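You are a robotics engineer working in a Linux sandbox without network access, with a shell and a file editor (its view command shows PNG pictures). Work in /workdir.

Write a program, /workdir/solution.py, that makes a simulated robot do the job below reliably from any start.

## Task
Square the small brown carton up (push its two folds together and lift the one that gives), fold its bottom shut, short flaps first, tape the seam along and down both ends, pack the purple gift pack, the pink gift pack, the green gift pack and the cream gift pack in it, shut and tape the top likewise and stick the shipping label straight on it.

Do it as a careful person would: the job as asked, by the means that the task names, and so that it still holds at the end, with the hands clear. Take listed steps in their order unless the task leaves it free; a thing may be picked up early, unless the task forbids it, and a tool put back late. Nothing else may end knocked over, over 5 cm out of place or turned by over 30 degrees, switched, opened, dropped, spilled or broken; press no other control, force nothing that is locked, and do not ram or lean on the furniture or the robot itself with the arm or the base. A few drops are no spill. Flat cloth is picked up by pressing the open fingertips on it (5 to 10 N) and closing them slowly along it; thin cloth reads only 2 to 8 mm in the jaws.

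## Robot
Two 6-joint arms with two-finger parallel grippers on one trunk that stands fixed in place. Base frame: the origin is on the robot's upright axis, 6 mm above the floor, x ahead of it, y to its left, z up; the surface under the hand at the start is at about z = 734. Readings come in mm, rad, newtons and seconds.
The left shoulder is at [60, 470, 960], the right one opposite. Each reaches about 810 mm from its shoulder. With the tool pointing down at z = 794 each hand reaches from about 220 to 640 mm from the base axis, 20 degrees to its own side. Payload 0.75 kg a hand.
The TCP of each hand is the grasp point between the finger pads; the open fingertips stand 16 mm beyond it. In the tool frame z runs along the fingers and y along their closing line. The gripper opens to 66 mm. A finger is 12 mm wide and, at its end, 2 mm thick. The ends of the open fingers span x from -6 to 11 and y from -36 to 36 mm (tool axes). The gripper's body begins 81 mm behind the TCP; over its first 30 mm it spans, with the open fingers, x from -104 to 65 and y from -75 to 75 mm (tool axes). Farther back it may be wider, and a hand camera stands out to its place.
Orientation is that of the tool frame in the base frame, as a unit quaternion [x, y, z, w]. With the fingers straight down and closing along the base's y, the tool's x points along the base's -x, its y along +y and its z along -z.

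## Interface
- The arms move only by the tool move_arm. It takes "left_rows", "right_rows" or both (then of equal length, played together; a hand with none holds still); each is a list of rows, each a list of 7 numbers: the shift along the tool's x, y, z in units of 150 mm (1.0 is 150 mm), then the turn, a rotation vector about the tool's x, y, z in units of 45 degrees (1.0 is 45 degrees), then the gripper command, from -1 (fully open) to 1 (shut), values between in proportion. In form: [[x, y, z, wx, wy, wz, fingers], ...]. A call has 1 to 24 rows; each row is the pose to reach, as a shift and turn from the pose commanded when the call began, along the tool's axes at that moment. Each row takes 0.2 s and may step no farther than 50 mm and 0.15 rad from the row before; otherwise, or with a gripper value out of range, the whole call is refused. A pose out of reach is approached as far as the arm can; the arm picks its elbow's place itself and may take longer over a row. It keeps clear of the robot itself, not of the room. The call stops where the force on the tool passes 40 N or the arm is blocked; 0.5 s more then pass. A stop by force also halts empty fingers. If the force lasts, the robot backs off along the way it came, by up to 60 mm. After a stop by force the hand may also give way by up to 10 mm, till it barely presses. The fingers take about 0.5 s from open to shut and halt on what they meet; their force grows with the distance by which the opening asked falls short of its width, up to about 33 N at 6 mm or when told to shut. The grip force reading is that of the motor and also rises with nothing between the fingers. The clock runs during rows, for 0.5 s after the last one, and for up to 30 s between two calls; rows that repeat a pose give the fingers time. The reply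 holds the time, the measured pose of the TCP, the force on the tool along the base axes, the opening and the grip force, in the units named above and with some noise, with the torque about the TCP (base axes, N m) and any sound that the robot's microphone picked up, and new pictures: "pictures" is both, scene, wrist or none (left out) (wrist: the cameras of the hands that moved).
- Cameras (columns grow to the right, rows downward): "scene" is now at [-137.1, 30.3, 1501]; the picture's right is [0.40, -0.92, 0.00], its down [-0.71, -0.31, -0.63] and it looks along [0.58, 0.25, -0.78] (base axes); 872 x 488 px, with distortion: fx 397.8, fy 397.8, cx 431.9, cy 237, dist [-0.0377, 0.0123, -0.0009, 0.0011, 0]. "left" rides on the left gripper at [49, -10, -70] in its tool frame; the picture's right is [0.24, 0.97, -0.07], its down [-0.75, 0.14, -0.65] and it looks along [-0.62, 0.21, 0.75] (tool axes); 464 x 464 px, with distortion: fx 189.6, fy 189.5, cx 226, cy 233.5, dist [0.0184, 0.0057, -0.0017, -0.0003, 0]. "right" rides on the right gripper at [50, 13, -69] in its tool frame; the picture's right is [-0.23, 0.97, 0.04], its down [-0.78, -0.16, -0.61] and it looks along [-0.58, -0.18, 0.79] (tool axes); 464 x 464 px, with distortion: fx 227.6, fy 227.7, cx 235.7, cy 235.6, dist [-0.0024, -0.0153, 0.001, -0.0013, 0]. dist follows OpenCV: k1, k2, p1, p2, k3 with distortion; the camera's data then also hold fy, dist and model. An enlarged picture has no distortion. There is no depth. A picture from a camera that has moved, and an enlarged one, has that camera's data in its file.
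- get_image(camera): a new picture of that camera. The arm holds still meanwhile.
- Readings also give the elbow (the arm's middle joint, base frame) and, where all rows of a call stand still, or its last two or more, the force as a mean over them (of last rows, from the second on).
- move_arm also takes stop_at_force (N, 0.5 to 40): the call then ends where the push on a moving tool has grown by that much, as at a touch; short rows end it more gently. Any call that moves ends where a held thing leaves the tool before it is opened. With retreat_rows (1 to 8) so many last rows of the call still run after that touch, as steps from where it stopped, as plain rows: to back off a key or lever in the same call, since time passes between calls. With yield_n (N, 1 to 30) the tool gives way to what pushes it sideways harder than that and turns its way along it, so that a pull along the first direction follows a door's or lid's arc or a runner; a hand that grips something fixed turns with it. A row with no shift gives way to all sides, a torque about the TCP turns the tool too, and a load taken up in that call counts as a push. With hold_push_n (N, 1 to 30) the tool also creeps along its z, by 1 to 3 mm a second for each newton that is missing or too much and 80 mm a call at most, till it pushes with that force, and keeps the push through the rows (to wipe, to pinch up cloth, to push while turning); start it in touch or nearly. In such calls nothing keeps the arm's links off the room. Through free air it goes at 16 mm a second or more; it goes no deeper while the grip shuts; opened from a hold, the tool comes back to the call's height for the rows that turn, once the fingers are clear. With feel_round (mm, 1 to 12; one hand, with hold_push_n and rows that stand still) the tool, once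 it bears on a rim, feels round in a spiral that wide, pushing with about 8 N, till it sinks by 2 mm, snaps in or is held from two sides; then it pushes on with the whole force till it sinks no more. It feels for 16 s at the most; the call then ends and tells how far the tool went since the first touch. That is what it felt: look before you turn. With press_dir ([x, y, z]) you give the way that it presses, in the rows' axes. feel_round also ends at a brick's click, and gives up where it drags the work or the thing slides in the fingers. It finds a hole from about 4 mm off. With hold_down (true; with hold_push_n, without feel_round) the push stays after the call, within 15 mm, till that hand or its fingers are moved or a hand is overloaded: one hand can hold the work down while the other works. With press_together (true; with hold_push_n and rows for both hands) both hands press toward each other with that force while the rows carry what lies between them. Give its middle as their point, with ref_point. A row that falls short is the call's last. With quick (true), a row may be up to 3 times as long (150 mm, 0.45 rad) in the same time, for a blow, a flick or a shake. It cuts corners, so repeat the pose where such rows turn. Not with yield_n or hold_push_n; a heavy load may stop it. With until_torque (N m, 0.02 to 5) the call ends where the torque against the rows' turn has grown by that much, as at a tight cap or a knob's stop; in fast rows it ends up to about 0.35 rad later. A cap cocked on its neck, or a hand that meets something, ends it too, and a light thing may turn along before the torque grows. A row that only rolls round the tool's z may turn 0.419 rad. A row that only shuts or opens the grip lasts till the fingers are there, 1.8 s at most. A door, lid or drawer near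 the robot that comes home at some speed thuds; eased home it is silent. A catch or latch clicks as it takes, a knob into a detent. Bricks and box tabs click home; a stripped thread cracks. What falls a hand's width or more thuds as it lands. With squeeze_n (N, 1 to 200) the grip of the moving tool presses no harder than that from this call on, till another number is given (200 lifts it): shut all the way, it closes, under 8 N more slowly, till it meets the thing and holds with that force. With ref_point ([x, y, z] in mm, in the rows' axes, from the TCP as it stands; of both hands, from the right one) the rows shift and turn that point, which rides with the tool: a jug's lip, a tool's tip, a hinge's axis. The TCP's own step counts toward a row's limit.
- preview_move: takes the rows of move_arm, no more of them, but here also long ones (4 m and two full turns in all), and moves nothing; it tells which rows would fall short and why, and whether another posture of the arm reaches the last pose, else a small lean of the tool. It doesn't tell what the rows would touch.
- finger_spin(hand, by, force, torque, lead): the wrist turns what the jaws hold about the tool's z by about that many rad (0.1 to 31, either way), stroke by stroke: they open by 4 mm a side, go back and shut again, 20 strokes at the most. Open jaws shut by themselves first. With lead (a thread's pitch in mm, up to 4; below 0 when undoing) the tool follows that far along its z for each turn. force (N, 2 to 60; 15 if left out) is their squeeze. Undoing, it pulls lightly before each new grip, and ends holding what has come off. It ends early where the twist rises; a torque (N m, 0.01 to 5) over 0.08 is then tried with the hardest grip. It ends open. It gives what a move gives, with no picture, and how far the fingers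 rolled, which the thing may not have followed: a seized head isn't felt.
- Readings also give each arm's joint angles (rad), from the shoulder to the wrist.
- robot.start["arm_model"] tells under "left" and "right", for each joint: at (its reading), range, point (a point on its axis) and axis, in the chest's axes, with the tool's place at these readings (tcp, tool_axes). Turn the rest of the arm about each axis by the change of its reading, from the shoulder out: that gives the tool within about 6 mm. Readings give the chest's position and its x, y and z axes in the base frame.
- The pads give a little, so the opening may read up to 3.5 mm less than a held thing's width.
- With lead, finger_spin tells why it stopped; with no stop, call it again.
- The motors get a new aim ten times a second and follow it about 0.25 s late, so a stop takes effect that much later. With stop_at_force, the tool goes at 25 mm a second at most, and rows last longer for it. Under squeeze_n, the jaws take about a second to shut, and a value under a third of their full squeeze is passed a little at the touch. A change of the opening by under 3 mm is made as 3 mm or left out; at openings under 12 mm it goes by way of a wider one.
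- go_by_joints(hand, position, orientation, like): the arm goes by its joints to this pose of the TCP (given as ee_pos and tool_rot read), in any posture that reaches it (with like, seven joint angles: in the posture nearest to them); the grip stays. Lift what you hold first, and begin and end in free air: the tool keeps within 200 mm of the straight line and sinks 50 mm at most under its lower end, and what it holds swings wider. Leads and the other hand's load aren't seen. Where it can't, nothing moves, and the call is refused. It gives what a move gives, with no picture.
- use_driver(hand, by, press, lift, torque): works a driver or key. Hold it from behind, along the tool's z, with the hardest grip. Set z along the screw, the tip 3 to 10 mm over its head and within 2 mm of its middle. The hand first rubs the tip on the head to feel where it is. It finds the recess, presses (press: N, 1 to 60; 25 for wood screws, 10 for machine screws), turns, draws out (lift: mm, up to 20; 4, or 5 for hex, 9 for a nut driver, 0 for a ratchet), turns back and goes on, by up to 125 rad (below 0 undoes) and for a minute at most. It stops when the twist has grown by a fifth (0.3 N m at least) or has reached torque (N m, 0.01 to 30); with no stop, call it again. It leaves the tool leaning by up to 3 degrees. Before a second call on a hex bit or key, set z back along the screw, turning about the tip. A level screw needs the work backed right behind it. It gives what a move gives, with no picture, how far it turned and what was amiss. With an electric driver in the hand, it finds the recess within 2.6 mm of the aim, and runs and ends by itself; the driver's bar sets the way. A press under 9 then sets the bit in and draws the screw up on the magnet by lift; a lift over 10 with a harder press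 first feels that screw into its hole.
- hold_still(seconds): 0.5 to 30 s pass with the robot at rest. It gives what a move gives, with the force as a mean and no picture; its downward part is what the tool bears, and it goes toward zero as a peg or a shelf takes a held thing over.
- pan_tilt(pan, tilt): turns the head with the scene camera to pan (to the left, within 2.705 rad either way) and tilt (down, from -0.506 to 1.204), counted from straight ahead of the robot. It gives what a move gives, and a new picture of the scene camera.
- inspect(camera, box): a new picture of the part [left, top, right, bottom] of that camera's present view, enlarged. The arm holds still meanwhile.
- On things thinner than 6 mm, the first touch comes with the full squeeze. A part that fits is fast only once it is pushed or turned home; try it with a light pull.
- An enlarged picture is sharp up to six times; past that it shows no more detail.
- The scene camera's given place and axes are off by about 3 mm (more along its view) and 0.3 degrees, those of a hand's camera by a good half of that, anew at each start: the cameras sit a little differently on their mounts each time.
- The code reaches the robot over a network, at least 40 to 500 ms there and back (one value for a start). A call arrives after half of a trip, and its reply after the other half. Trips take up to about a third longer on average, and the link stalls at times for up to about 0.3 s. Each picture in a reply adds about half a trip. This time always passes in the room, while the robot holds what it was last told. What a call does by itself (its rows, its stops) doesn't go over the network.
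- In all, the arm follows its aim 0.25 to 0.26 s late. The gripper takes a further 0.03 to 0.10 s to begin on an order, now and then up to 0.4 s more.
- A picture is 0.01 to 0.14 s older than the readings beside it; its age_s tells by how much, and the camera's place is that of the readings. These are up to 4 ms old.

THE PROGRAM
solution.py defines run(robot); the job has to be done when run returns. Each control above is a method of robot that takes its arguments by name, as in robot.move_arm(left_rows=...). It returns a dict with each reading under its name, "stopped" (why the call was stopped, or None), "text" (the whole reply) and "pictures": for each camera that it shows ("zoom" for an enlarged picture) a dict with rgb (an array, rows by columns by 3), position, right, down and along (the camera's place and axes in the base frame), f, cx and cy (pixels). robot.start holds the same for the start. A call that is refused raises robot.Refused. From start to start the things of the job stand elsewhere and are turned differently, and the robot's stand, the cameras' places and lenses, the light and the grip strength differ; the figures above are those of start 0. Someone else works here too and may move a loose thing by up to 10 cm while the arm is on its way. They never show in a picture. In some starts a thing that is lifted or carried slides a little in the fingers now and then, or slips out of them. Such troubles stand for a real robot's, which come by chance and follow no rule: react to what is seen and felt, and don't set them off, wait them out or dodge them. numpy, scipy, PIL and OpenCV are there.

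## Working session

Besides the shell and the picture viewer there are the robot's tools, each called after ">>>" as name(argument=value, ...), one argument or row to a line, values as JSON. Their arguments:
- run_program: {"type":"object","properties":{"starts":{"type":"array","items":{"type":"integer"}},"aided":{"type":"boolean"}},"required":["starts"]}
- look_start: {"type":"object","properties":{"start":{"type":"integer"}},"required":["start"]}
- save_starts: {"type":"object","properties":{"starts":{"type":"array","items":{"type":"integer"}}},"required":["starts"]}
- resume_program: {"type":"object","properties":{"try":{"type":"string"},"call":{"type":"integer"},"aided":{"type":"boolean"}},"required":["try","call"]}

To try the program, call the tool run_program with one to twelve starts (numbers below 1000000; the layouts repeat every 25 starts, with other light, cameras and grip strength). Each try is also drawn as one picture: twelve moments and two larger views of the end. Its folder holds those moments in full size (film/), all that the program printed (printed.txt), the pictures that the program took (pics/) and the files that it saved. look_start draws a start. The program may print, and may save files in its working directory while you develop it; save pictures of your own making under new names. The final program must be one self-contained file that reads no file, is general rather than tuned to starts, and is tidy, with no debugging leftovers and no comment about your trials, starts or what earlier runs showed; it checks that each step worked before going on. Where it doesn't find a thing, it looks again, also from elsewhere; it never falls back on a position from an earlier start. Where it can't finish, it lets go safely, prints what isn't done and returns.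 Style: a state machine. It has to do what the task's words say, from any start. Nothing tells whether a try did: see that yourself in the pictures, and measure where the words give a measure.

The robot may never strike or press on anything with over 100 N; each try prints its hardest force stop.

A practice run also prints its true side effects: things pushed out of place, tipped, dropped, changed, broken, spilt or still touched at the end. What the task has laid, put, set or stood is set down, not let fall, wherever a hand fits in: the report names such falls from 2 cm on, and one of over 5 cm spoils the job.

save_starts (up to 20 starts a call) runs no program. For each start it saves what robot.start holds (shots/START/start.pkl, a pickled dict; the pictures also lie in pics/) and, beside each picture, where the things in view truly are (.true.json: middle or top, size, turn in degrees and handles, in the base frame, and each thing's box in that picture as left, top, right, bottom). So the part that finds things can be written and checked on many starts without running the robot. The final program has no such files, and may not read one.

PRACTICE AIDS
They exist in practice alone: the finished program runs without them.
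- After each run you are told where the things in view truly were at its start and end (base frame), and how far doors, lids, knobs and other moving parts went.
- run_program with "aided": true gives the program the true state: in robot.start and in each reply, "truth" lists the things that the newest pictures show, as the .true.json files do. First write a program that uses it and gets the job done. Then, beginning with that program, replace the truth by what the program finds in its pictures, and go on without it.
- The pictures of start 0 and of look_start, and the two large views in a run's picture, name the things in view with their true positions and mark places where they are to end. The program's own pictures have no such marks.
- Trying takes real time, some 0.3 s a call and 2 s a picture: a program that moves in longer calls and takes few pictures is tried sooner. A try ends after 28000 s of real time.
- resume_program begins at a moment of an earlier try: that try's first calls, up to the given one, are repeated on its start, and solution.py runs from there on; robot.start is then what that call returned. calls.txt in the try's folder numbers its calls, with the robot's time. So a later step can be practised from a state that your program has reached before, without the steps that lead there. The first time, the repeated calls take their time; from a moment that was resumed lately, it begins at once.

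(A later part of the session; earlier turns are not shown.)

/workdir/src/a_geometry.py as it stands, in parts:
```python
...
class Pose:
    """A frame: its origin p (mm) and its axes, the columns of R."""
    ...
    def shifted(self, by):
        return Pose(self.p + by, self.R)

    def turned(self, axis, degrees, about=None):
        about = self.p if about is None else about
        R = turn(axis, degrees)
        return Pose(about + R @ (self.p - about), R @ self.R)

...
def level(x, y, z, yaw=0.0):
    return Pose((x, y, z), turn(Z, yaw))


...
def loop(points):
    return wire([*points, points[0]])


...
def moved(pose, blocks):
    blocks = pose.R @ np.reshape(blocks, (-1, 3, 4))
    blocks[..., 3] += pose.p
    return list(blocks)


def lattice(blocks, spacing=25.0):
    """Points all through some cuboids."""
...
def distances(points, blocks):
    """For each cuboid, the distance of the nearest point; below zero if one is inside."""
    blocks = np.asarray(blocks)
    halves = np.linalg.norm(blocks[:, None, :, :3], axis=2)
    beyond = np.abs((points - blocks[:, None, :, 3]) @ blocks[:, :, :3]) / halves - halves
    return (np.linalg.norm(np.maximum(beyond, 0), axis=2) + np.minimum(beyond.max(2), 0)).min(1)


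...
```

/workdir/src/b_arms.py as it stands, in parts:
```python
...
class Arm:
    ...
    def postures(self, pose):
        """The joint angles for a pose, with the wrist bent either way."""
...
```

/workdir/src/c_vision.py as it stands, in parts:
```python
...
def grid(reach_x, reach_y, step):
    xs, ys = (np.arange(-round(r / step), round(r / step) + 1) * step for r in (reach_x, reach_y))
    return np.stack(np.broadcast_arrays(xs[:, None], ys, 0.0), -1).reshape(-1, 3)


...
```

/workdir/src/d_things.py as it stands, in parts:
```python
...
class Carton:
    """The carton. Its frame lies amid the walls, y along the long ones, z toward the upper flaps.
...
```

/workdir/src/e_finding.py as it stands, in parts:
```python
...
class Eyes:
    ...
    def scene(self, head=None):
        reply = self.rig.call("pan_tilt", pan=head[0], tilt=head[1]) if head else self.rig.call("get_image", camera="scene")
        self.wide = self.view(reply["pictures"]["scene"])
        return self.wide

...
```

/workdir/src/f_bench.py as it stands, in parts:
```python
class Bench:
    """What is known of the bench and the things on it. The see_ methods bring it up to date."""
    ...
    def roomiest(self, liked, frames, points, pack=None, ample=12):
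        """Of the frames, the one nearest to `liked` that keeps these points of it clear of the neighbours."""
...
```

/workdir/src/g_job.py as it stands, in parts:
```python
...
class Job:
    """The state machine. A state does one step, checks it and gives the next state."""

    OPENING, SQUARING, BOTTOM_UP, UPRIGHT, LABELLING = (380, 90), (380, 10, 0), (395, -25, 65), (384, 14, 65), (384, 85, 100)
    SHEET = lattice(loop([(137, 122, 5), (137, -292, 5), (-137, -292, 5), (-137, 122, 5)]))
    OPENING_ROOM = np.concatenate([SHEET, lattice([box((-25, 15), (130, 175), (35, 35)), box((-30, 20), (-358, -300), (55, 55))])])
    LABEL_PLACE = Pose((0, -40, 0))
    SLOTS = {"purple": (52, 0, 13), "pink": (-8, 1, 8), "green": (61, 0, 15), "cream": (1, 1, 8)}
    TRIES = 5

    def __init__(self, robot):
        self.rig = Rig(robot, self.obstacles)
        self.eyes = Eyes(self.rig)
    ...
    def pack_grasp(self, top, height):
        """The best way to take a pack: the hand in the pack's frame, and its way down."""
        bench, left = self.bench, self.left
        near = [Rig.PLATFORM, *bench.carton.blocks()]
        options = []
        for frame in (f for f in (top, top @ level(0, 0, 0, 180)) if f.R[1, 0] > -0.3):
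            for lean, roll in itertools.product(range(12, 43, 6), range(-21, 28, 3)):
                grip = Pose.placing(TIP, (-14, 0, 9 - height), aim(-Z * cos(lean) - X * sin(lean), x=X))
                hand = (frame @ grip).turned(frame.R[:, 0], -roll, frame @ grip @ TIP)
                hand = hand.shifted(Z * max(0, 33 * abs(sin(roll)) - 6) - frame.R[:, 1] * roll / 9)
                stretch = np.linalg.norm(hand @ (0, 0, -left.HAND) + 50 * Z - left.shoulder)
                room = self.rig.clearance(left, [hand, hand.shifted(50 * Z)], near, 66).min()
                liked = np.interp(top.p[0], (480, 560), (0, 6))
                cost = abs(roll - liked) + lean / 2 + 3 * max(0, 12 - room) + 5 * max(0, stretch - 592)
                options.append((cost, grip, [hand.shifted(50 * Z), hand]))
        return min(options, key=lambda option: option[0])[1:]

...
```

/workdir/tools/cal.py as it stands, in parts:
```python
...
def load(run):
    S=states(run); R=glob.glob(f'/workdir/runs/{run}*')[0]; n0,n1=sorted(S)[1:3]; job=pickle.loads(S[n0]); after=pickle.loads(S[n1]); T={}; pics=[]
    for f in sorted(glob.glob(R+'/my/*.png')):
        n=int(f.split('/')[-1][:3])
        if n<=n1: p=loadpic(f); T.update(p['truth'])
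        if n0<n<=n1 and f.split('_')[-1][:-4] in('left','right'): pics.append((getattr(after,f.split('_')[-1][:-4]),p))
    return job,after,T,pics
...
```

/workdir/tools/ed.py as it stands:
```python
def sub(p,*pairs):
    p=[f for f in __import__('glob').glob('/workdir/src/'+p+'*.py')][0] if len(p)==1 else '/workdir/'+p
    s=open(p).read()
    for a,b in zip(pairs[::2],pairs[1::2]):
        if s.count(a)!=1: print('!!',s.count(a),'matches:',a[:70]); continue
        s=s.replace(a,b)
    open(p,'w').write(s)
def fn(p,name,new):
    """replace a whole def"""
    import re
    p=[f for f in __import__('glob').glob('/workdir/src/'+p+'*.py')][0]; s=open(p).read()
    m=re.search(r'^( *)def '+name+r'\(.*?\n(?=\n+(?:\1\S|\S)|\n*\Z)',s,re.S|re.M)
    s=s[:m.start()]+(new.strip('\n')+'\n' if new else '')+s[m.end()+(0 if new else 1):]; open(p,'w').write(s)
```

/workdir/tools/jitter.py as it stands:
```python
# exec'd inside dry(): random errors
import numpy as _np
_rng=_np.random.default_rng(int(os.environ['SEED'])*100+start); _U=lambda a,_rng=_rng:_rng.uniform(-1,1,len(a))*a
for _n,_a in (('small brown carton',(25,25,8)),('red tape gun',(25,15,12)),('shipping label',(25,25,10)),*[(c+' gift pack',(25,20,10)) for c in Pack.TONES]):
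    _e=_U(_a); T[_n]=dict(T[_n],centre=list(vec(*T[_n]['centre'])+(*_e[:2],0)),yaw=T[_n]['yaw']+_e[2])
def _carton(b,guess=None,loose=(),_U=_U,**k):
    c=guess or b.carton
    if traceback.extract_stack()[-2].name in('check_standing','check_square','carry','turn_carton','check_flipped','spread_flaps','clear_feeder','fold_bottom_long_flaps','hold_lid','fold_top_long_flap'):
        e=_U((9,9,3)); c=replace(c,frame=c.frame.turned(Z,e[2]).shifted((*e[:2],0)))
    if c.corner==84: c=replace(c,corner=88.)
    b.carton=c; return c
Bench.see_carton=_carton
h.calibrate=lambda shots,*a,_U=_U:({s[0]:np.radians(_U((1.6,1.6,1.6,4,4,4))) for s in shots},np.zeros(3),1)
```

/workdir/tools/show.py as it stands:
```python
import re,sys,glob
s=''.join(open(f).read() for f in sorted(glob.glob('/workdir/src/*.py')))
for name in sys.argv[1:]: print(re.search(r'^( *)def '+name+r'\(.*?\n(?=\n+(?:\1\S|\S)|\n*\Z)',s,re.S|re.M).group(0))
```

View /workdir/v/a.png

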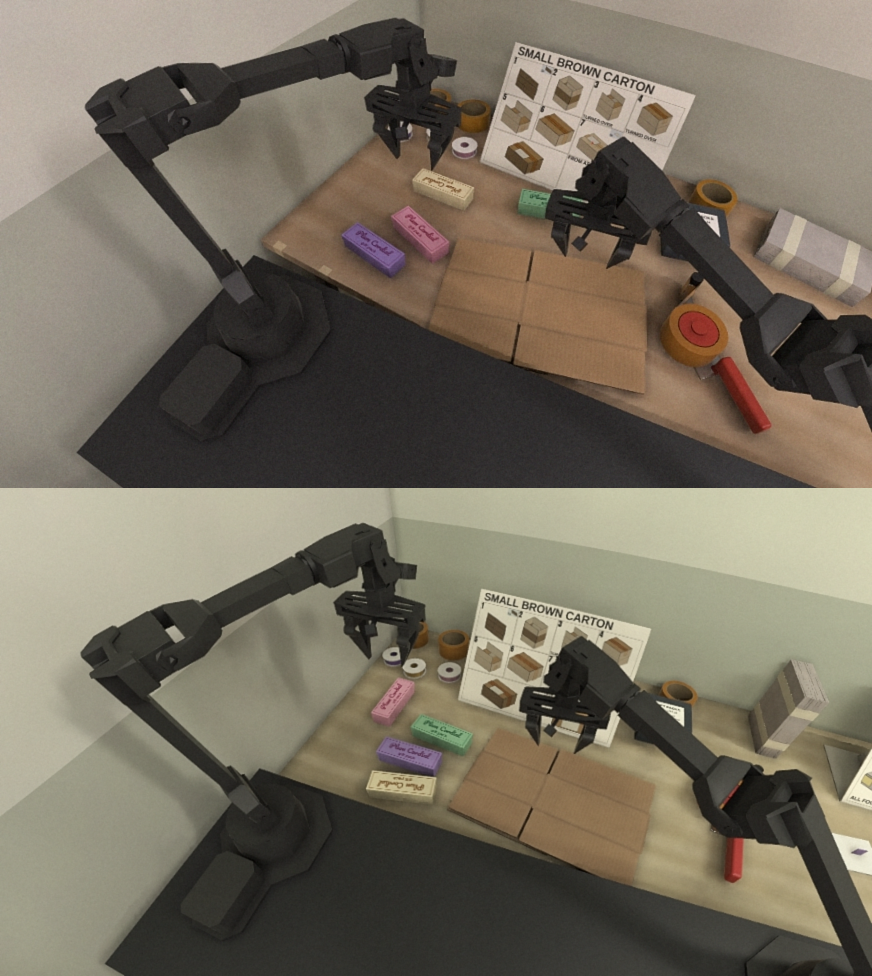

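```bash
cd /workdir && sed -n 323,704p src/g_job.py
```

```text
    def square_carton(self):
        """With a short flap in each hand, bend the corners past square and back."""
        rig, bench = self.rig, self.bench
        self.again = self.check_standing
        carton, there = bench.carton, self.station(self.SQUARING)
        steps = [*[(0, carton.corner, out) for out in (110, 95, 55, 67)], (0.5, max(60, carton.corner), 67),
                 (1, 95, 67), (1, 136, 67), (1, 96, 67), (1, 96, 53)]
        rig.fingers(rig.arms, opening(min(40, 97 * sin(carton.corner))))
        ways = {arm: rig.begin(arm, *([Carton(carton.frame.toward(there.frame, part), corner).pinch(arm.side, -12, out, facing, lean)
                                       for part, corner, out in steps] for lean in (0, 8, -8, 16, -16)), ample=0.04)
                for arm, facing in self.sides}
        self.check_unmoved()
        rig.move({arm: way[1] for arm, way in ways.items()})
        rig.move({arm: way[2] for arm, way in ways.items()}, mm=8)
        rig.fingers(rig.arms, SHUT)
        self.check_pinch(*rig.arms)
        bench.carton = replace(there, corner=80.0)
        for part in (slice(3, 7), slice(7, 8), slice(8, 9)):
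            rig.move({arm: way[part] for arm, way in ways.items()}, mm=12, rad=0.09)
        self.check_pinch(*rig.arms)
        rig.fingers(rig.arms, opening(40))
        bench.see_carton(Carton(there.frame))
        return self.fold_bottom_short_flaps

    # ------------------------------------------------------------ folding

    def fold_bottom_short_flaps(self):
        """Push both short flaps right in against the walls, so that they spring back no higher than level."""
        rig, carton = self.rig, self.bench.carton
        self.again = self.turn_carton

        def pad(side, fold, width=4.0, out=None):
            tilt = np.interp(fold, (0, 90, 100, 120, 140, 160), (0, -30, -30, -12, 0, 8))
            return carton.pad("left" if side > 0 else "right", fold, out or np.interp(fold, (90, 150), (57, 50)),
                              3 - 24 * side, side, tilt, -side * min(fold, 140) / 7, width)

        if max(carton.upper[:2]) > 25:
            carton = self.carry(self.SQUARING)
            rig.fingers(rig.arms, opening(40))
            for arm, way in self.both(pad, (-10, 40, 120), (100, 40)).items():
                rig.begin(arm, way)
        self.bench.carton = carton.folded({0: 90, 1: 90})
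        rig.move(self.both(pad, *[(fold, 40) for fold in range(-10, 101, 10)]), mm=8)
        rig.move(self.both(pad, (110, 20), (120,)), mm=4, ease=SHUT)
        rig.move(self.both(pad, (130,), (143,), (156,), (168,), (175,)), mm=6)
        for _ in range(6):
            if (self.right.force - self.left.force) @ Y < 44:
                rig.play({arm: [arm.command.shifted(3 * side * Y)] for arm, side in self.sides})
        rig.move(self.both(pad, (140,), (115,), (90,), (30, 4, 130)))
        return self.turn_carton

    def carry(self, place):
        """Take the carton to a place of work by a long flap, and look at it there."""
        rig, left, carton, there = self.rig, self.left, self.bench.carton, self.station(place)

        def pinch(part, out, facing, lean):
            return replace(carton, frame=carton.frame.toward(there.frame, part)).pinch("back", 30, out, facing, lean, max(0, carton.upper[3]))

        rig.fingers([left], opening(40))
        way = rig.begin(left, *([pinch(*step, facing, lean) for step in ((0, 130), (0, 50), (0.5, 52), (1, 50), (1, 130))]
                                for lean in (-30, -22, -38) for facing in (1, -1)), ample=0.04)
        rig.move({left: way[1]}, mm=15)
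        rig.fingers([left], SHUT)
        self.check_pinch(left)
        self.bench.carton = there
        rig.move({left: way[2:4]}, mm=12, rad=0.08)
        rig.fingers([left], opening(40))
        rig.move({left: [way[4], way[4].shifted(150 * Y)]})
        if abs(wrapped(self.bench.see_carton(loose=(0, 1)).frame.yaw - there.frame.yaw)) > 8:
            raise Trouble("the carton did not turn with the hand")
        return self.bench.carton

    def turn_carton(self):
        """Turn the carton so that each hand faces a long flap, and the head sees how the short ones stand."""
        self.rig.park(self.left, self.right)
        if max(self.bench.see_carton(loose=(2, 3, 0, 1)).upper[2:]) < 25:
            carton = self.carry(self.BOTTOM_UP)
            self.again = self.fold_bottom_short_flaps
            if min(carton.upper[:2]) < 82 or abs(carton.corner - 90) > 6:
                raise Trouble("the short flaps do not stay down")
        self.tick("square the carton up")
        return self.fold_bottom_long_flaps

    def fold_bottom_long_flaps(self):
        """Each hand folds a long flap with one finger while the other backs the wall."""
        rig, left, right, carton = self.rig, self.left, self.right, self.bench.carton
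        self.again = self.turn_carton
        outward = carton.frame.R[:, 0]
        rig.fingers(rig.arms, OPEN)
        ways = {}
        for arm, side, sign in ((left, "back", 1), (right, "front", -1)):
            options = [[carton.fork(side, fold, 52, 0, facing, swing=swing) for fold in (-10, 0, 15, 30, 45, 60, 75, 90, 96)]
                       for swing in (0, 12, -12) for facing in (1, -1)]
            ways[arm] = rig.begin(arm, *([way[0].shifted(50 * sign * outward + 15 * Z), *way] for way in options))
        rig.move({arm: way[1] for arm, way in ways.items()}, mm=15)
        self.bench.carton = carton.folded({2: 30, 3: 30})
        rig.move({arm: way[2:] for arm, way in ways.items()}, mm=5)
        rig.press(right, 14)
        rig.move({left: [ways[left][5], ways[left][5].shifted(90 * outward + 60 * Z)]}, mm=20)
        self.bench.see_carton(carton.folded({2: 90, 3: 45}), loose=(3,))
        return self.hold_lid

    def fold_top_short_flaps(self):
        """Push the far short flap so far in that it stays down; the left hand holds the near one down on the packs."""
        rig, left, right = self.rig, self.left, self.right
        carton = self.bench.see_carton(loose=(2, 3, 0, 1))
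        outward = carton.frame.R[:, 0]
        if carton.upper[2] > -15:
            return self.fold_top_long_flap if carton.upper[2] > 25 else self.spread_flaps

        def pad(side, fold, out=None):
            out = out or np.interp(fold, (96, 150), (57, 50))
            if side > 0:
                return carton.pad("left", fold, out, -25, -1, -15 if fold < 100 else 3, 10)
            return carton.pad("right", fold, out, np.interp(fold, (110, 150), (-5, 24)), -1, np.interp(fold, (140, 160), (0, 8)), 20)

        rig.fingers(rig.arms, SHUT, squeeze_n=200)
        for arm, way in self.both(pad, (-12, 115), (-18, 60), (96,)).items():
            rig.begin(arm, way)
        rig.move(self.both(pad, (-18, 60)), mm=15)
        self.bench.carton = carton.folded({0: 50, 1: 80})
        rig.move(self.both(pad, *[(fold,) for fold in range(0, 97, 12)]), mm=8)
        rig.move({left: pad(1, 104), right: pad(-1, 120)}, mm=4)
        rig.press(left, 14)
        rig.move({right: [pad(-1, fold) for fold in (130, 145, 160, 172)]}, mm=6)
        rig.move({right: [*(pad(-1, fold) for fold in (140, 115, 90)), pad(-1, 30, 110), pad(-1, 30, 130).shifted(-160 * outward)]})
        carton = self.bench.see_carton(carton.folded({0: 106, 1: 90}), loose=(1,))
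        if carton.upper[1] < 78:
            raise Trouble("the far short flap does not stay down")
        rig.move({left: [carton.pad("left", fold, 74, -25, -1, 5, 10).turned(Z, -30) for fold in (88, 100)]}, mm=5)
        rig.press(left, 14)
        return self.fold_top_long_flap

    def fold_top_long_flap(self):
        """The right hand folds its long flap over the short ones, which frees the left hand."""
        rig, left, right, carton = self.rig, self.left, self.right, self.bench.carton
        self.again = self.fold_top_short_flaps
        outward = carton.frame.R[:, 0]
        way = [carton.fork("front", fold, np.interp(fold, (0, 60), (64, 52)), -25, -1, 27) for fold in (-40, -20, *range(0, 91, 15), 96)]
        rig.fingers([right], OPEN)
        rig.begin(right, [way[0].shifted(30 * (Z - outward)), *way])
        rig.move({right: way[0]}, mm=15)
        self.bench.carton = carton.folded({2: 15})
        rig.move({right: way[1:]}, mm=5)
        rig.press(right, 14)
        if left.pose.gap(carton.frame)[0] < 200:
            rig.move({left: [left.pose.shifted(130 * Z + 20 * outward), left.pose.shifted(140 * Z + 200 * outward)]}, mm=20)
        self.bench.see_carton(carton.folded({0: 90, 1: 90, 2: 90}), loose=(3,))
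        return self.hold_lid

    def hold_lid(self):
        """The left hand folds its long flap and takes over the other one too."""
        rig, left, right = self.rig, self.left, self.right
        self.again = self.check_tape
        if self.bench.carton.tape:
            self.slide_carton(self.UPRIGHT if self.bench.carton.lower else self.BOTTOM_UP)
        carton = self.bench.carton
        outward = carton.frame.R[:, 0]
        steps = [(fold, 69, 55) for fold in np.linspace(min(38, carton.upper[3] - 12), 78, 6)]
        way = [carton.poke(fold, out, 30, slope) for fold, out, slope in (*steps, (84, 80, 60), (86, 100, 65), (93, 100, 65))]
        rig.fingers([left], SHUT)
        rig.begin(left, [way[0].shifted(50 * outward + 30 * Z), *way])
        rig.move({left: way[0]}, mm=15)
        rig.move({left: way[1:]}, mm=6)
        rig.press(left, 20)
        if right.pose.gap(carton.frame)[0] < 200:
            rig.move({right: right.pose.shifted(80 * Z - 120 * outward)})
        rig.park(right)
        if min(self.bench.see_carton(replace(carton, upper=(90,) * 4), loose=() if carton.tape else (2, 3)).upper[2:]) < 82:
            raise Trouble("the long flaps are not down")
        return self.take_gun

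    # ------------------------------------------------------------ taping

    def gun_way(self, gun):
        """The hand's way down to the lying gun and up with it, and the joints at both ends.

        Lifted level, the gun would turn in the fingers; so it is first rolled up on its roller's rim."""
        outward = unit((gun @ Gun.HANDLE - self.right.shoulder) * (X + Y))
        for lean, swing in itertools.product(range(2, 15, 2), (0, 20, 40, 60, 80, -25, -50)):
            hand = (gun @ Gun.GRIP).turned(outward, lean, gun @ Gun.HANDLE)
            way = [hand.shifted(gun.R @ by) for by in ((-8, 0, 70), (-8, 0, 4), (0, 0, 0))]
            way += [gun.turned(Z, -swing * part) @ Gun.GRIP.turned(X, roll, Gun.RIM).shifted(lift * Z)
                    for part, roll, lift in ((0.2, 28, 0), (0.5, 52, 0), (1, 58, 120))]
            first, last = (self.right.postures(pose)[1] for pose in (way[0], way[-1]))
            if self.right.leeway(way, first) > 0.03:
                return way, first, last
        raise Trouble("the tape gun's place is out of reach")

    def grasp_gun(self):
        rig, bench, right = self.rig, self.bench, self.right
        rig.fingers([right], opening(50))
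        bench.see_gun()
        rig.travel(right, self.gun_way(bench.gun)[1])
        gun = bench.still_there(right, Gun.SHAPE, bench.gun)
        way = self.gun_way(gun)[0]
        rig.move({right: way[1:3]}, mm=10)
        rig.settle({right: way[2]})
        rig.fingers([right], SHUT)
        if abs(right.width - 24) > 6:
            raise Trouble("the gun's handle is not between the fingers")
        self.gun_home, self.gun_grip, bench.gun = self.gun_home or gun, Gun.GRIP, None
        right.held = [solid for droop in (0, 28) for solid in moved(Gun.GRIP.turned(Y, -droop).inverse(), Gun.BULK)]
        right.load = 4.0
        rig.move({right: way[3:]}, mm=12, rad=0.08)

    def take_gun(self):
        """Bring the gun beside the carton, and measure how it sits in the hand and where the head sees its tape.

        Where tape did not stick before, the next pass runs a little to one side."""
        right, self.again = self.right, self.check_tape
        self.check_unmoved(12)
        self.again = self.take_gun
        self.grasp_gun()
        self.rig.travel(right, right.postures(self.gun_hand(138, -150, 35, 80))[1])
        gun, share = find_held([self.eyes.wrist(right)], Gun.SHAPE, right.pose @ Gun.GRIP.inverse(), Gun.HANDLE, (4, 1, 4, 4, 10, 5))
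        if share < 0.4 or (gun @ Gun.GRIP).gap(right.pose)[1] > 0.1 + 0.06 * self.setbacks(self.take_gun):
            raise Trouble("the tape gun sits askew in the hand")
        aside, plainness = find_band(self.eyes.close(moved(gun, Gun.BULK)), gun)
        aside = aside * (plainness > 0.2) + (0, 5, -5)[self.setbacks(self.lay_tape, self.check_tape) % 3]
        self.gun_grip = (gun @ Pose(aside * Z)).inverse() @ right.pose
        return self.lay_tape

    def gun_hand(self, x, y, z, slope, twist=0.0):
        """The hand with the gun's roller at a place in the seam's frame, and the handle at a slope.

        Twisted against the handle, the jaws give like a spring, which presses the roller on evenly."""
        gun = self.bench.carton.seam @ Pose.placing(Gun.ROLLER, (x, y, z), aim(-Y, x=X * cos(slope) - Z * sin(slope)))
        return gun @ self.gun_grip.turned(Z, -twist, Gun.HANDLE)

    def roll(self, *steps, mm=4.0, onward=True):
        """Take the gun through these steps; gives what was heard."""
        self.rig.heard = ""
        way = [self.gun_hand(*step).shifted(self.gun_sag * Z) for step in steps]
        self.rig.move({self.right: way}, mm=mm, rad=min(0.08, mm / 100), onward=onward)
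        return self.rig.heard

    def roller_height(self, hand):
        return (self.bench.carton.seam.inverse() @ hand @ self.gun_grip.inverse() @ Gun.ROLLER)[2]

    def lay_tape(self):
        """Roll the tape up the far end, along the seam and down the near end, and tip the gun to cut it.

        The jaws press hardest while they are being pried open, so on each face the twist grows; a weak grip needs more
        of it. How far the lid pries them tells the roller's true height."""
        rig, left, right = self.rig, self.left, self.right
        self.again, self.gun_sag, handle = self.take_gun, 0.0, right.width
        least = np.interp(right.squeeze, (21, 33), (15, 7)) + (0, 3, -1)[self.setbacks(self.check_tape) % 3]
        for twist in (least, least + 4):
            self.roll((162, -60, 6, 86), (160, 0, -34, 85), (158, 0, -60, 82), mm=12, onward=False)
            self.gun_sag = self.roller_height(right.goal) - self.roller_height(right.pose)
            self.roll((124, 3, -58, 81), (121, 4, -56, 81, twist))
            if "rip" in self.roll((121, 2, -32, 79, twist + 1), (121, 1, -10, 74, twist + 2)):
                break
            self.roll((165, 0, -14, 80), (165, -60, 30, 85), mm=12)
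        else:
            raise Trouble("the tape did not take")
        self.roll((121, 0, 6, 72, twist + 2), (124, -2, 15, 64), (110, -4, 12, 52), (104, -5, 0, 48, 3), (50, -6, 0, 45, 5))
        aside = self.bench.carton.poke(90, 36, 0, 65)
        rig.move({left: [left.pose.shifted(15 * Z), aside.shifted(15 * Z), aside.shifted(-3 * Z)]}, mm=8)
        rig.press(left, 20)
        self.roll((-40, -6, 0, 45, 9), (-95, -4, 0, 41, 11))
        higher = 8 - 7.6 * (right.width - handle) - self.roller_height(right.pose)
        self.gun_sag -= higher
        self.roll((-138, 0, 1, 37, 13), (-150, 0, -4, 32))
        self.gun_sag = self.roller_height(right.goal) - self.roller_height(right.pose) - higher
        self.roll((-128, 0, -12, 32), (-122, 0, -10, 33, -twist - 1))
        self.roll((-122, 0, -51, 33, -twist - 3))
        for slope in (44, 51, 58):
            if "snap" in self.roll((-122, 0, -53, slope, -twist)):
                break
        self.roll((-160, 0, -50, 48, 2 - twist), (-178, 0, 10, 48, 2 - twist), mm=6)
        self.roll((-185, -30, 45, 60), (-120, -190, 60, 62), mm=12)
        return self.put_gun_back

    def lay_gun_down(self):
        rig, right = self.rig, self.right
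        way, _, joints = self.gun_way(self.gun_home)
        rig.travel(right, joints)
        rig.move({right: way[:1:-1]}, mm=10, rad=0.08)
        right.held, right.load = [], 0.0
        rig.fingers([right], opening(40))
        rig.move({right: [way[1], way[0].shifted(40 * Z)]}, mm=20)
        self.bench.gun = self.gun_home

    def put_gun_back(self):
        self.again = self.check_gun_back
        self.lay_gun_down()
        self.rig.move({self.left: [self.left.pose.shifted(40 * Z), self.left.pose.shifted(150 * (Y + Z))]})
        return self.check_gun_back

    def check_gun_back(self):
        self.rig.park(self.left, self.right)
        self.bench.see_gun()
        shift, angle = self.bench.gun.gap(self.gun_home)
        if shift > 35 or angle > 0.35:
            self.grasp_gun()
            raise Trouble("the tape gun was not back in its place")
        return self.check_tape

    def check_tape(self):
        """The tape has to cover the whole seam and reach well down both ends."""
        bench = self.bench
        carton = bench.see_one_of((replace(bench.carton, upper=(90,) * 4, tape=(0, 0)), ()),
                                  (replace(bench.carton, upper=(90, 90, 50, 50), tape=()), (2, 3, 3)))
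        view, down = self.eyes.close(carton.blocks()), range(12, 38, 5)
        seam = find_tape(view, carton.seam, range(-110, 111, 5)).all(1)
        if seam.mean() < 0.25:
            self.again = self.fold_top_short_flaps if carton.lower else self.turn_carton
            raise Trouble("no tape holds the long flaps down")
        carton = bench.see_carton(replace(carton, upper=(90,) * 4, tape=(0, 0)))
        near, far = (carton.seam @ Pose(123.5 * way * X, aim(way * X, x=-Z)) for way in (-1, 1))
        near = find_tape(view, near, down).any(1)
        far = find_tape(self.look(self.right, far @ (-90, -30, 110), far @ (25, 0, 0)), far, down).any(1)
        self.rig.park(self.right)
        self.again = self.hold_lid
        if seam.mean() < 0.92 or min(near.mean(), far.mean()) < 0.8:
            raise Trouble(f"tape covers {seam.mean():.0%} of the seam, {near.mean():.0%} and {far.mean():.0%} of the ends")
        self.tick("shut and tape its top" if carton.lower else "shut and tape its bottom")
        return self.clear_feeder if carton.lower else self.flip_carton

    # ------------------------------------------------------------ packing

    def flip_carton(self):
        """Hold the carton between both hands' tips and roll it over. The right hand comes in askew, to clear the platform."""
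        rig, bench = self.rig, self.bench
        self.slide_carton(self.BOTTOM_UP)
        carton, self.again = bench.carton, self.check_flipped
        askew = 8 + 5 * self.setbacks(self.flip_carton)

        def tip(side, out, lift, roll, frame=carton.frame):
            ahead = turn(Z, askew * (side < 0 and roll == 0)) @ (-side * X * cos(10) - Z * sin(10))
            axes = turn(ahead, -side * (roll + 55)) @ aim(ahead, x=Z)
            return frame @ Pose.placing(TIP, (side * (89 + out), 0, lift - 27), axes)

        bulk = [tip(side, out, -28, 180, Pose()) @ self.left.points(0) for side in (1, -1) for out in (-10, 20)]
        bulk.append(lattice([box((-89, 89), (-124, 124), (-120, -120))]))
        there = bench.roomiest(carton.frame, [carton.frame.shifted(by) for by in grid(40, 50, 10)], np.concatenate(bulk))
        over = [(-17, 0, 0), *[(-17, 78, roll) for roll in range(0, 181, 45)], (-17, 30, 180, there), (-17, -31, 180, there)]
        rig.fingers(rig.arms, SHUT)
        for arm, way in self.both(tip, (50, 60, 0), *over).items():
            rig.begin(arm, way)
        rig.move(self.both(tip, (12, 0, 0)), mm=20)
        rig.settle({self.left: tip(1, 12, 0, 0), self.right: tip(-1, 12, 0, 0)}, 3)
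        rig.move(self.both(tip, *over), mm=10, rad=0.1)
        bench.carton = replace(carton, frame=there)
        rig.move(self.both(tip, (15, -28, 180, there), (50, 100, 180, there)), mm=10)
        return self.check_flipped

    def check_flipped(self):
        bench, before = self.bench, self.bench.carton
        self.again = self.flip_carton
        self.rig.park(self.left, self.right)
        flipped = Carton(level(*before.frame.p[:2], bench.table + Carton.LID, before.frame.yaw), 180 - before.corner, lower=90.0)
        if not bench.see_one_of((flipped, ()), (before, ())).lower:
            raise Trouble("the carton has not turned over")
        return self.spread_flaps

    def spread_flaps(self):
        """Bend both long flaps outward to make room for the hand, and bring the carton within its reach."""
        rig = self.rig
        carton, there = self.bench.see_carton(loose=(2, 3)), self.station(self.UPRIGHT)
        rig.fingers(rig.arms, opening(45))
        ways = {}
        for arm, side, fold in ((self.left, "back", carton.upper[3]), (self.right, "front", carton.upper[2])):
            steps = [(0, fold, 125), (0, fold, 50), *[(k / 4, fold - (65 + fold) * k / 4, 50) for k in (1, 2, 3, 4)],
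                     (1, -49, 50), (1, -32, 50), (1, -32, 125)]
            ways[arm] = rig.begin(arm, *([replace(carton, frame=carton.frame.toward(there.frame, part)).pinch(side, 0, out, facing, lean, bend)
                                          for part, bend, out in steps] for lean in (0, -10, 10, -20, 20) for facing in (1, -1)))
        rig.move({arm: way[1] for arm, way in ways.items()}, mm=15)
        rig.fingers(rig.arms, SHUT)
        self.check_pinch(*rig.arms)
        self.bench.carton = there.folded({2: -28, 3: -28})
        rig.move({arm: way[2:-1] for arm, way in ways.items()}, mm=6)
        rig.fingers(rig.arms, OPEN)
        rig.move({arm: way[-1] for arm, way in ways.items()}, mm=15)
        rig.park(*rig.arms)
        if max(self.bench.see_carton(loose=(2, 3)).upper[2:]) > -18:
            raise Trouble("the long flaps do not stay spread")
        return self.pack_gift if self.bench.packs else self.fold_top_short_flaps

    def pack_grasp(self, top, height):
```

```bash
cd /workdir && python3 tools/show.py lattice loop grid tick lay_back clear_feeder take_label stick_label check_label; cat tools/drymore.py; cat > /tmp/g.py <<'EOF'
import sys; sys.path.insert(0,'/workdir/dev'); from d import *
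for s in range(25):
    T={}
    for j in (0,25,50):
        for f in glob.glob(f'/workdir/runs/*_start{s+j}/my/00*scene.json')[-1:]: T.update(json.load(open(f)).get('truth',{}))
        for f in glob.glob(f'/workdir/shots/{s+j}/pics/*.true.json'): T.update({t['name']:t for t in json.load(open(f))['things']})
    t=T.get('red tape gun')
    if not t: print(s,'?'); continue
    g=level(*t['centre'][:2],29,t['yaw'])@Pose((37,10,0))
    print(s,I(g.p[:2]),round(g.yaw),[round(distances(level(380,y,0)@Job.OPENING_ROOM,moved(g,Gun.BULK)).min()) for y in (90,120,150)])
EOF
python3 /tmp/g.py
```

```text
def lattice(blocks, spacing=25.0):
    """Points all through some cuboids."""
    points = []
    for solid in blocks:
        cuts = [np.linspace(-1, 1, math.ceil(2 * half / spacing) + 1) for half in np.linalg.norm(solid[:, :3], axis=0)]
        points.append(np.array(list(itertools.product(*cuts, [1.0]))) @ solid.T)
    return np.concatenate(points)

def loop(points):
    return wire([*points, points[0]])

def grid(reach_x, reach_y, step):
    xs, ys = (np.arange(-round(r / step), round(r / step) + 1) * step for r in (reach_x, reach_y))
    return np.stack(np.broadcast_arrays(xs[:, None], ys, 0.0), -1).reshape(-1, 3)

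    def tick(self, item):
        if item in self.to_do:
            self.to_do.remove(item)

    def lay_back(self, arm):
        if arm.pose.gap(self.bench.carton.frame)[0] < 140:
            self.rig.move({arm: arm.pose.shifted(Z * (self.bench.table + 220 - arm.pose.p[2]))}, mm=15)
        self.rig.move({arm: self.rig.begin(arm, self.way_back)}, mm=8)

    def clear_feeder(self):
        """Slide the carton away from the label's feeder."""
        self.slide_carton(self.LABELLING)
        return self.take_label

    def take_label(self):
        """Pinch the end of the label that stands out from its feeder, as flatly as there is room for, and peel it off."""
        rig, bench, right = self.rig, self.bench, self.right
        bench.see_label()
        near = [*bench.carton.blocks(), *moved(bench.gun, Gun.BULK)]

        def way(label, slope, grip):
            hand = label @ Pose.placing(TIP, (15 - Label.LENGTH / 2, 0, -3), turn(Y, slope) @ grip)
            return [hand @ Pose((0, 0, -45)), hand, hand.shifted(Z * (50 + 100 * sin(slope)))]

        for slope, swing in sorted(itertools.product(range(20, 70, 5), (0, 15, -15, 30)), key=lambda pair: 3 * pair[0] + abs(pair[1])):
            grip = aim(turn(Z, swing)[:, 0], y=-Z)
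            poses = way(bench.label, slope, grip)
            joints = right.postures(poses[0])[0]
            if rig.clearance(right, poses, near, 24).min() > 8 and right.leeway(poses, joints) > 0.12:
                break
        rig.fingers([right], opening(24), squeeze_n=200)
        rig.travel(right, joints)
        poses = way(bench.still_there(right, [*Label.EDGE, Label.FEEDER], bench.label, rise=3), slope, grip)
        rig.move({right: poses[1]}, mm=8)
        rig.settle({right: poses[1]})
        rig.fingers([right], SHUT)
        right.held = [box((-70, 70), (-30, 30), (0, 125))]
        rig.move({right: poses[2]}, mm=8)
        rig.park(right)
        if label_stands_out(self.eyes.close(moved(bench.label, Label.EDGE)), bench.label) > 0.5:
            raise Trouble("the label is still on its feeder")
        self.label_grip, self.way_back = Pose(R=grip), poses[:0:-1]
        return self.stick_label

    def stick_label(self):
        """Lay the label down from its free end on, beside the tape, and wipe it on."""
        rig, left, right = self.rig, self.left, self.right
        place = self.bench.see_carton().seam @ self.LABEL_PLACE

        def hand(slope, lift=0.0, back=0.0):
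            at = (57 - 99 * cos(slope) - back, 0, 3 + lift + 99 * sin(slope))
            return place @ Pose.placing(TIP, at, turn(Y, 36) @ self.label_grip.R)

        def finger(x, lift):
            return place @ Pose.placing((-4, 0, 16), (x, 0, lift), aim(-Y * sin(50) - Z * cos(50), x=Z))

        rig.begin(right, [hand(45, 80), hand(0)])
        self.check_unmoved()
        rig.move({right: hand(45, 25)}, mm=20)
        self.again, right.held = self.check_label, []
        rig.move({right: [hand(slope) for slope in (45, 30, 15, 0)]}, mm=5)
        rig.begin(left, [finger(35, 60), finger(35, 0)])
        rig.move({left: [finger(35, 15), finger(35, -8)]}, mm=6, grip=SHUT)
        rig.move({right: hand(0, 4)}, mm=1, ease=opening(10))
        rig.move({right: [hand(0, 8, 30), hand(0, 60, 80)]}, mm=5)
        rig.park(right)
        rig.move({left: [finger(*step) for step in ((-54, -8), (-54, 15), (0, 15), (0, -8), (54, -8), (54, 60))]}, mm=6)
        rig.park(left)
        return self.check_label

    def check_label(self):
        """The label has to lie wholly on the lid, and straight."""
        carton = self.bench.see_carton()
        label, share = find_stuck_label(self.eyes.close(carton.blocks()[:4]), carton.seam @ self.LABEL_PLACE)
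        if share < 0.5:
            self.again = self.take_label
            raise Trouble("the label is not on the carton")
        label = carton.seam.inverse() @ label
        if abs(label.yaw) < 8 and abs(label.p[1]) + Label.WIDTH / 2 < Carton.SHORT / 2 + 5:
            self.tick("stick the label on")
        return None

if not hasattr(Rig,'begin0'):
    Rig.begin0=Rig.begin
    def _b(s,arm,*ways,**k):
        try: return s.begin0(arm,*ways,**k)
        except Trouble:
            o=[]
            for way in ways:
                for q in arm.postures(way[0]):
                    tr=[q]
                    for p in between({arm:way},40.,.15)[arm]: tr.append(arm.solve(p,tr[-1]))
                    o.append((arm.leeway(way,q),way,q,np.degrees(tr)))
            l,way,q,tr=max(o,key=lambda x:x[0])
            print('  NOREACH',traceback.extract_stack()[-2].name,arm.side,f'{l:.2f}',I(tr.min(0)),I(tr.max(0)),'d',I([np.linalg.norm(p@(0,0,-200)-arm.shoulder) for p in way]))
            s.travel(arm,q); return way
    Rig.begin=_b
if not hasattr(Bench,'room0'): Bench.room0=Bench.roomiest
def _r(b,liked,frames,points,pack=None,T=T,worst=worst,**k):
    f=b.room0(liked,frames,points,pack,**k); worst['at',I([*f.p[:2],f.yaw]),'']=round(distances(f@points,b.neighbours(pack)).min()); return f
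Bench.roomiest=_r
if not hasattr(Job,'drag0'): Job.drag0=Job.drag
def _d(j,frame,there,*a,T=T): j.drag0(frame,there,*a); T['moved']=there
Job.drag=_d
if not hasattr(Job,'stick0'): Job.stick0=Job.stick_label
def stick_label(j,worst=worst): worst['lab',I([math.degrees(math.asin(-j.way_back[0].R[2,2])),heading(j.label_grip.R[:,2]),j.label_grip.R[2,1]]),'']=''; return j.stick0()
Job.stick_label=stick_label
if 'SEED' in os.environ: exec(open('/workdir/tools/jitter.py').read(),globals(),locals())
0 [406,-257] 60 [-5, -3, -3]
1 [479,-424] 4 [117, 144, 172]
2 [414,-269] 57 [-5, -3, 8]
3 [513,-320] 18 [60, 84, 101]
4 [363,-316] 61 [-3, 20, 41]
5 [496,-425] -8 [129, 154, 180]
6 [375,-351] 68 [24, 40, 62]
7 [448,-256] 30 [-3, -3, 11]
8 [521,-372] 7 [105, 123, 145]
9 [470,-324] 10 [35, 53, 77]
10 [467,-251] -1 [-5, 13, 23]
11 [430,-270] -13 [-3, -3, 14]
12 ?
13 [390,-331] 20 [7, 35, 65]
14 [491,-300] 32 [42, 52, 72]
15 [479,-235] 56 [-5, 6, 27]
16 ?
17 [377,-352] 37 [29, 58, 88]
18 ?
19 ?
20 [402,-219] 37 [-5, -5, -3]
21 ?
22 [492,-321] -19 [23, 50, 78]
23 ?
24 ?
```

```bash
cd /workdir && cat > /tmp/e.py <<'EOF'
import sys; sys.path.insert(0,'tools')
from ed import *
sub('g','''lattice(loop([(137, 122, 5), (137, -292, 5), (-137, -292, 5), (-137, 122, 5)]))''','''lattice([box((-137, 137), (-292, 122), (5, 5))])''',
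'''                liked = np.interp(top.p[0], (480, 560), (0, 6))
                cost = abs(roll - liked) + lean / 2 + 3 * max(0, 12 - room) + 5 * max(0, stretch - 592)
''','''                liked, wrung = np.interp(top.p[0], (480, 560), (0, 6)), max(0, abs(left.postures(hand)[0][5]) - 2.7)
                cost = abs(roll - liked) + lean / 2 + 3 * max(0, 12 - room) + 5 * max(0, stretch - 592) + 500 * wrung
''')
EOF
python3 /tmp/e.py
cat > /tmp/g.py <<'EOF'
import sys; sys.path.insert(0,'/workdir/dev'); from d import *
for s in range(25):
    T={}
    for j in (0,25,50):
        for f in sorted(glob.glob(f'/workdir/runs/*_start{s+j}/my/00*scene.json'))[-6:]: T.update(json.load(open(f)).get('truth',{}))
        for f in glob.glob(f'/workdir/shots/{s+j}/pics/*.true.json'): T.update({t['name']:t for t in json.load(open(f))['things']})
    t=T.get('red tape gun')
    if not t: print(s,'?'); continue
    b=Bench(None); b.table=738; b.gun=g=level(*t['centre'][:2],738+29,t['yaw'])@Pose((37,10,0))
    t=T['shipping label']; b.label=level(*t['centre'],t['yaw']+90)
    liked=level(380,90,738); f=b.roomiest(liked,[liked.shifted(by).turned(Z, yaw) for by in grid(30, 80, 10) for yaw in range(-4, 13, 4)],Job.OPENING_ROOM)
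    c=Carton(level(395,-25,738+100,65),upper=(90,)*4)
    print(s,I(g.p[:2]),round(g.yaw),I([*f.p[:2],f.yaw]),round(distances(f@Job.OPENING_ROOM,moved(g,Gun.BULK)).min()),'station',round(distances(vec(395,-25,767)[None],moved(g,Gun.BULK)).min()),'handle',I((g@Gun.HANDLE)[:2]))
EOF
python3 /tmp/g.py
```

```text
0 [406,-257] 60 [350,140,-4] 18 station 171 handle [393,-336]
1 [479,-424] 4 [380,90,0] 117 station 352 handle [406,-459]
2 [414,-269] 57 [350,110,-4] 15 station 188 handle [397,-347]
3 [513,-320] 18 [380,90,0] 60 station 263 handle [451,-371]
4 [363,-316] 61 [390,110,0] 12 station 212 handle [352,-395]
5 [496,-425] -8 [380,90,0] 129 station 354 handle [418,-444]
6 [375,-351] 68 [380,90,0] 24 station 239 handle [373,-431]
7 [448,-256] 30 [360,110,0] 14 station 179 handle [398,-318]
8 [521,-372] 7 [380,90,0] 105 station 311 handle [450,-409]
9 [470,-324] 10 [380,90,0] 35 station 253 handle [401,-365]
10 [467,-251] -1 [380,110,0] 13 station 179 handle [392,-278]
11 [430,-270] -13 [370,100,-4] 11 station 189 handle [351,-281]
12 ?
13 [390,-331] 20 [380,100,0] 16 station 248 handle [330,-384]
14 [491,-300] 32 [380,90,0] 42 station 234 handle [443,-364]
15 [479,-235] 56 [380,130,0] 15 station 169 handle [462,-313]
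16 ?
17 [377,-352] 37 [380,90,0] 29 station 272 handle [334,-420]
18 ?
19 ?
20 [402,-219] 37 [350,170,-4] 6 station 137 handle [359,-287]
21 ?
22 [492,-321] -19 [380,90,0] 23 station 255 handle [412,-324]
23 ?
24 ?
```

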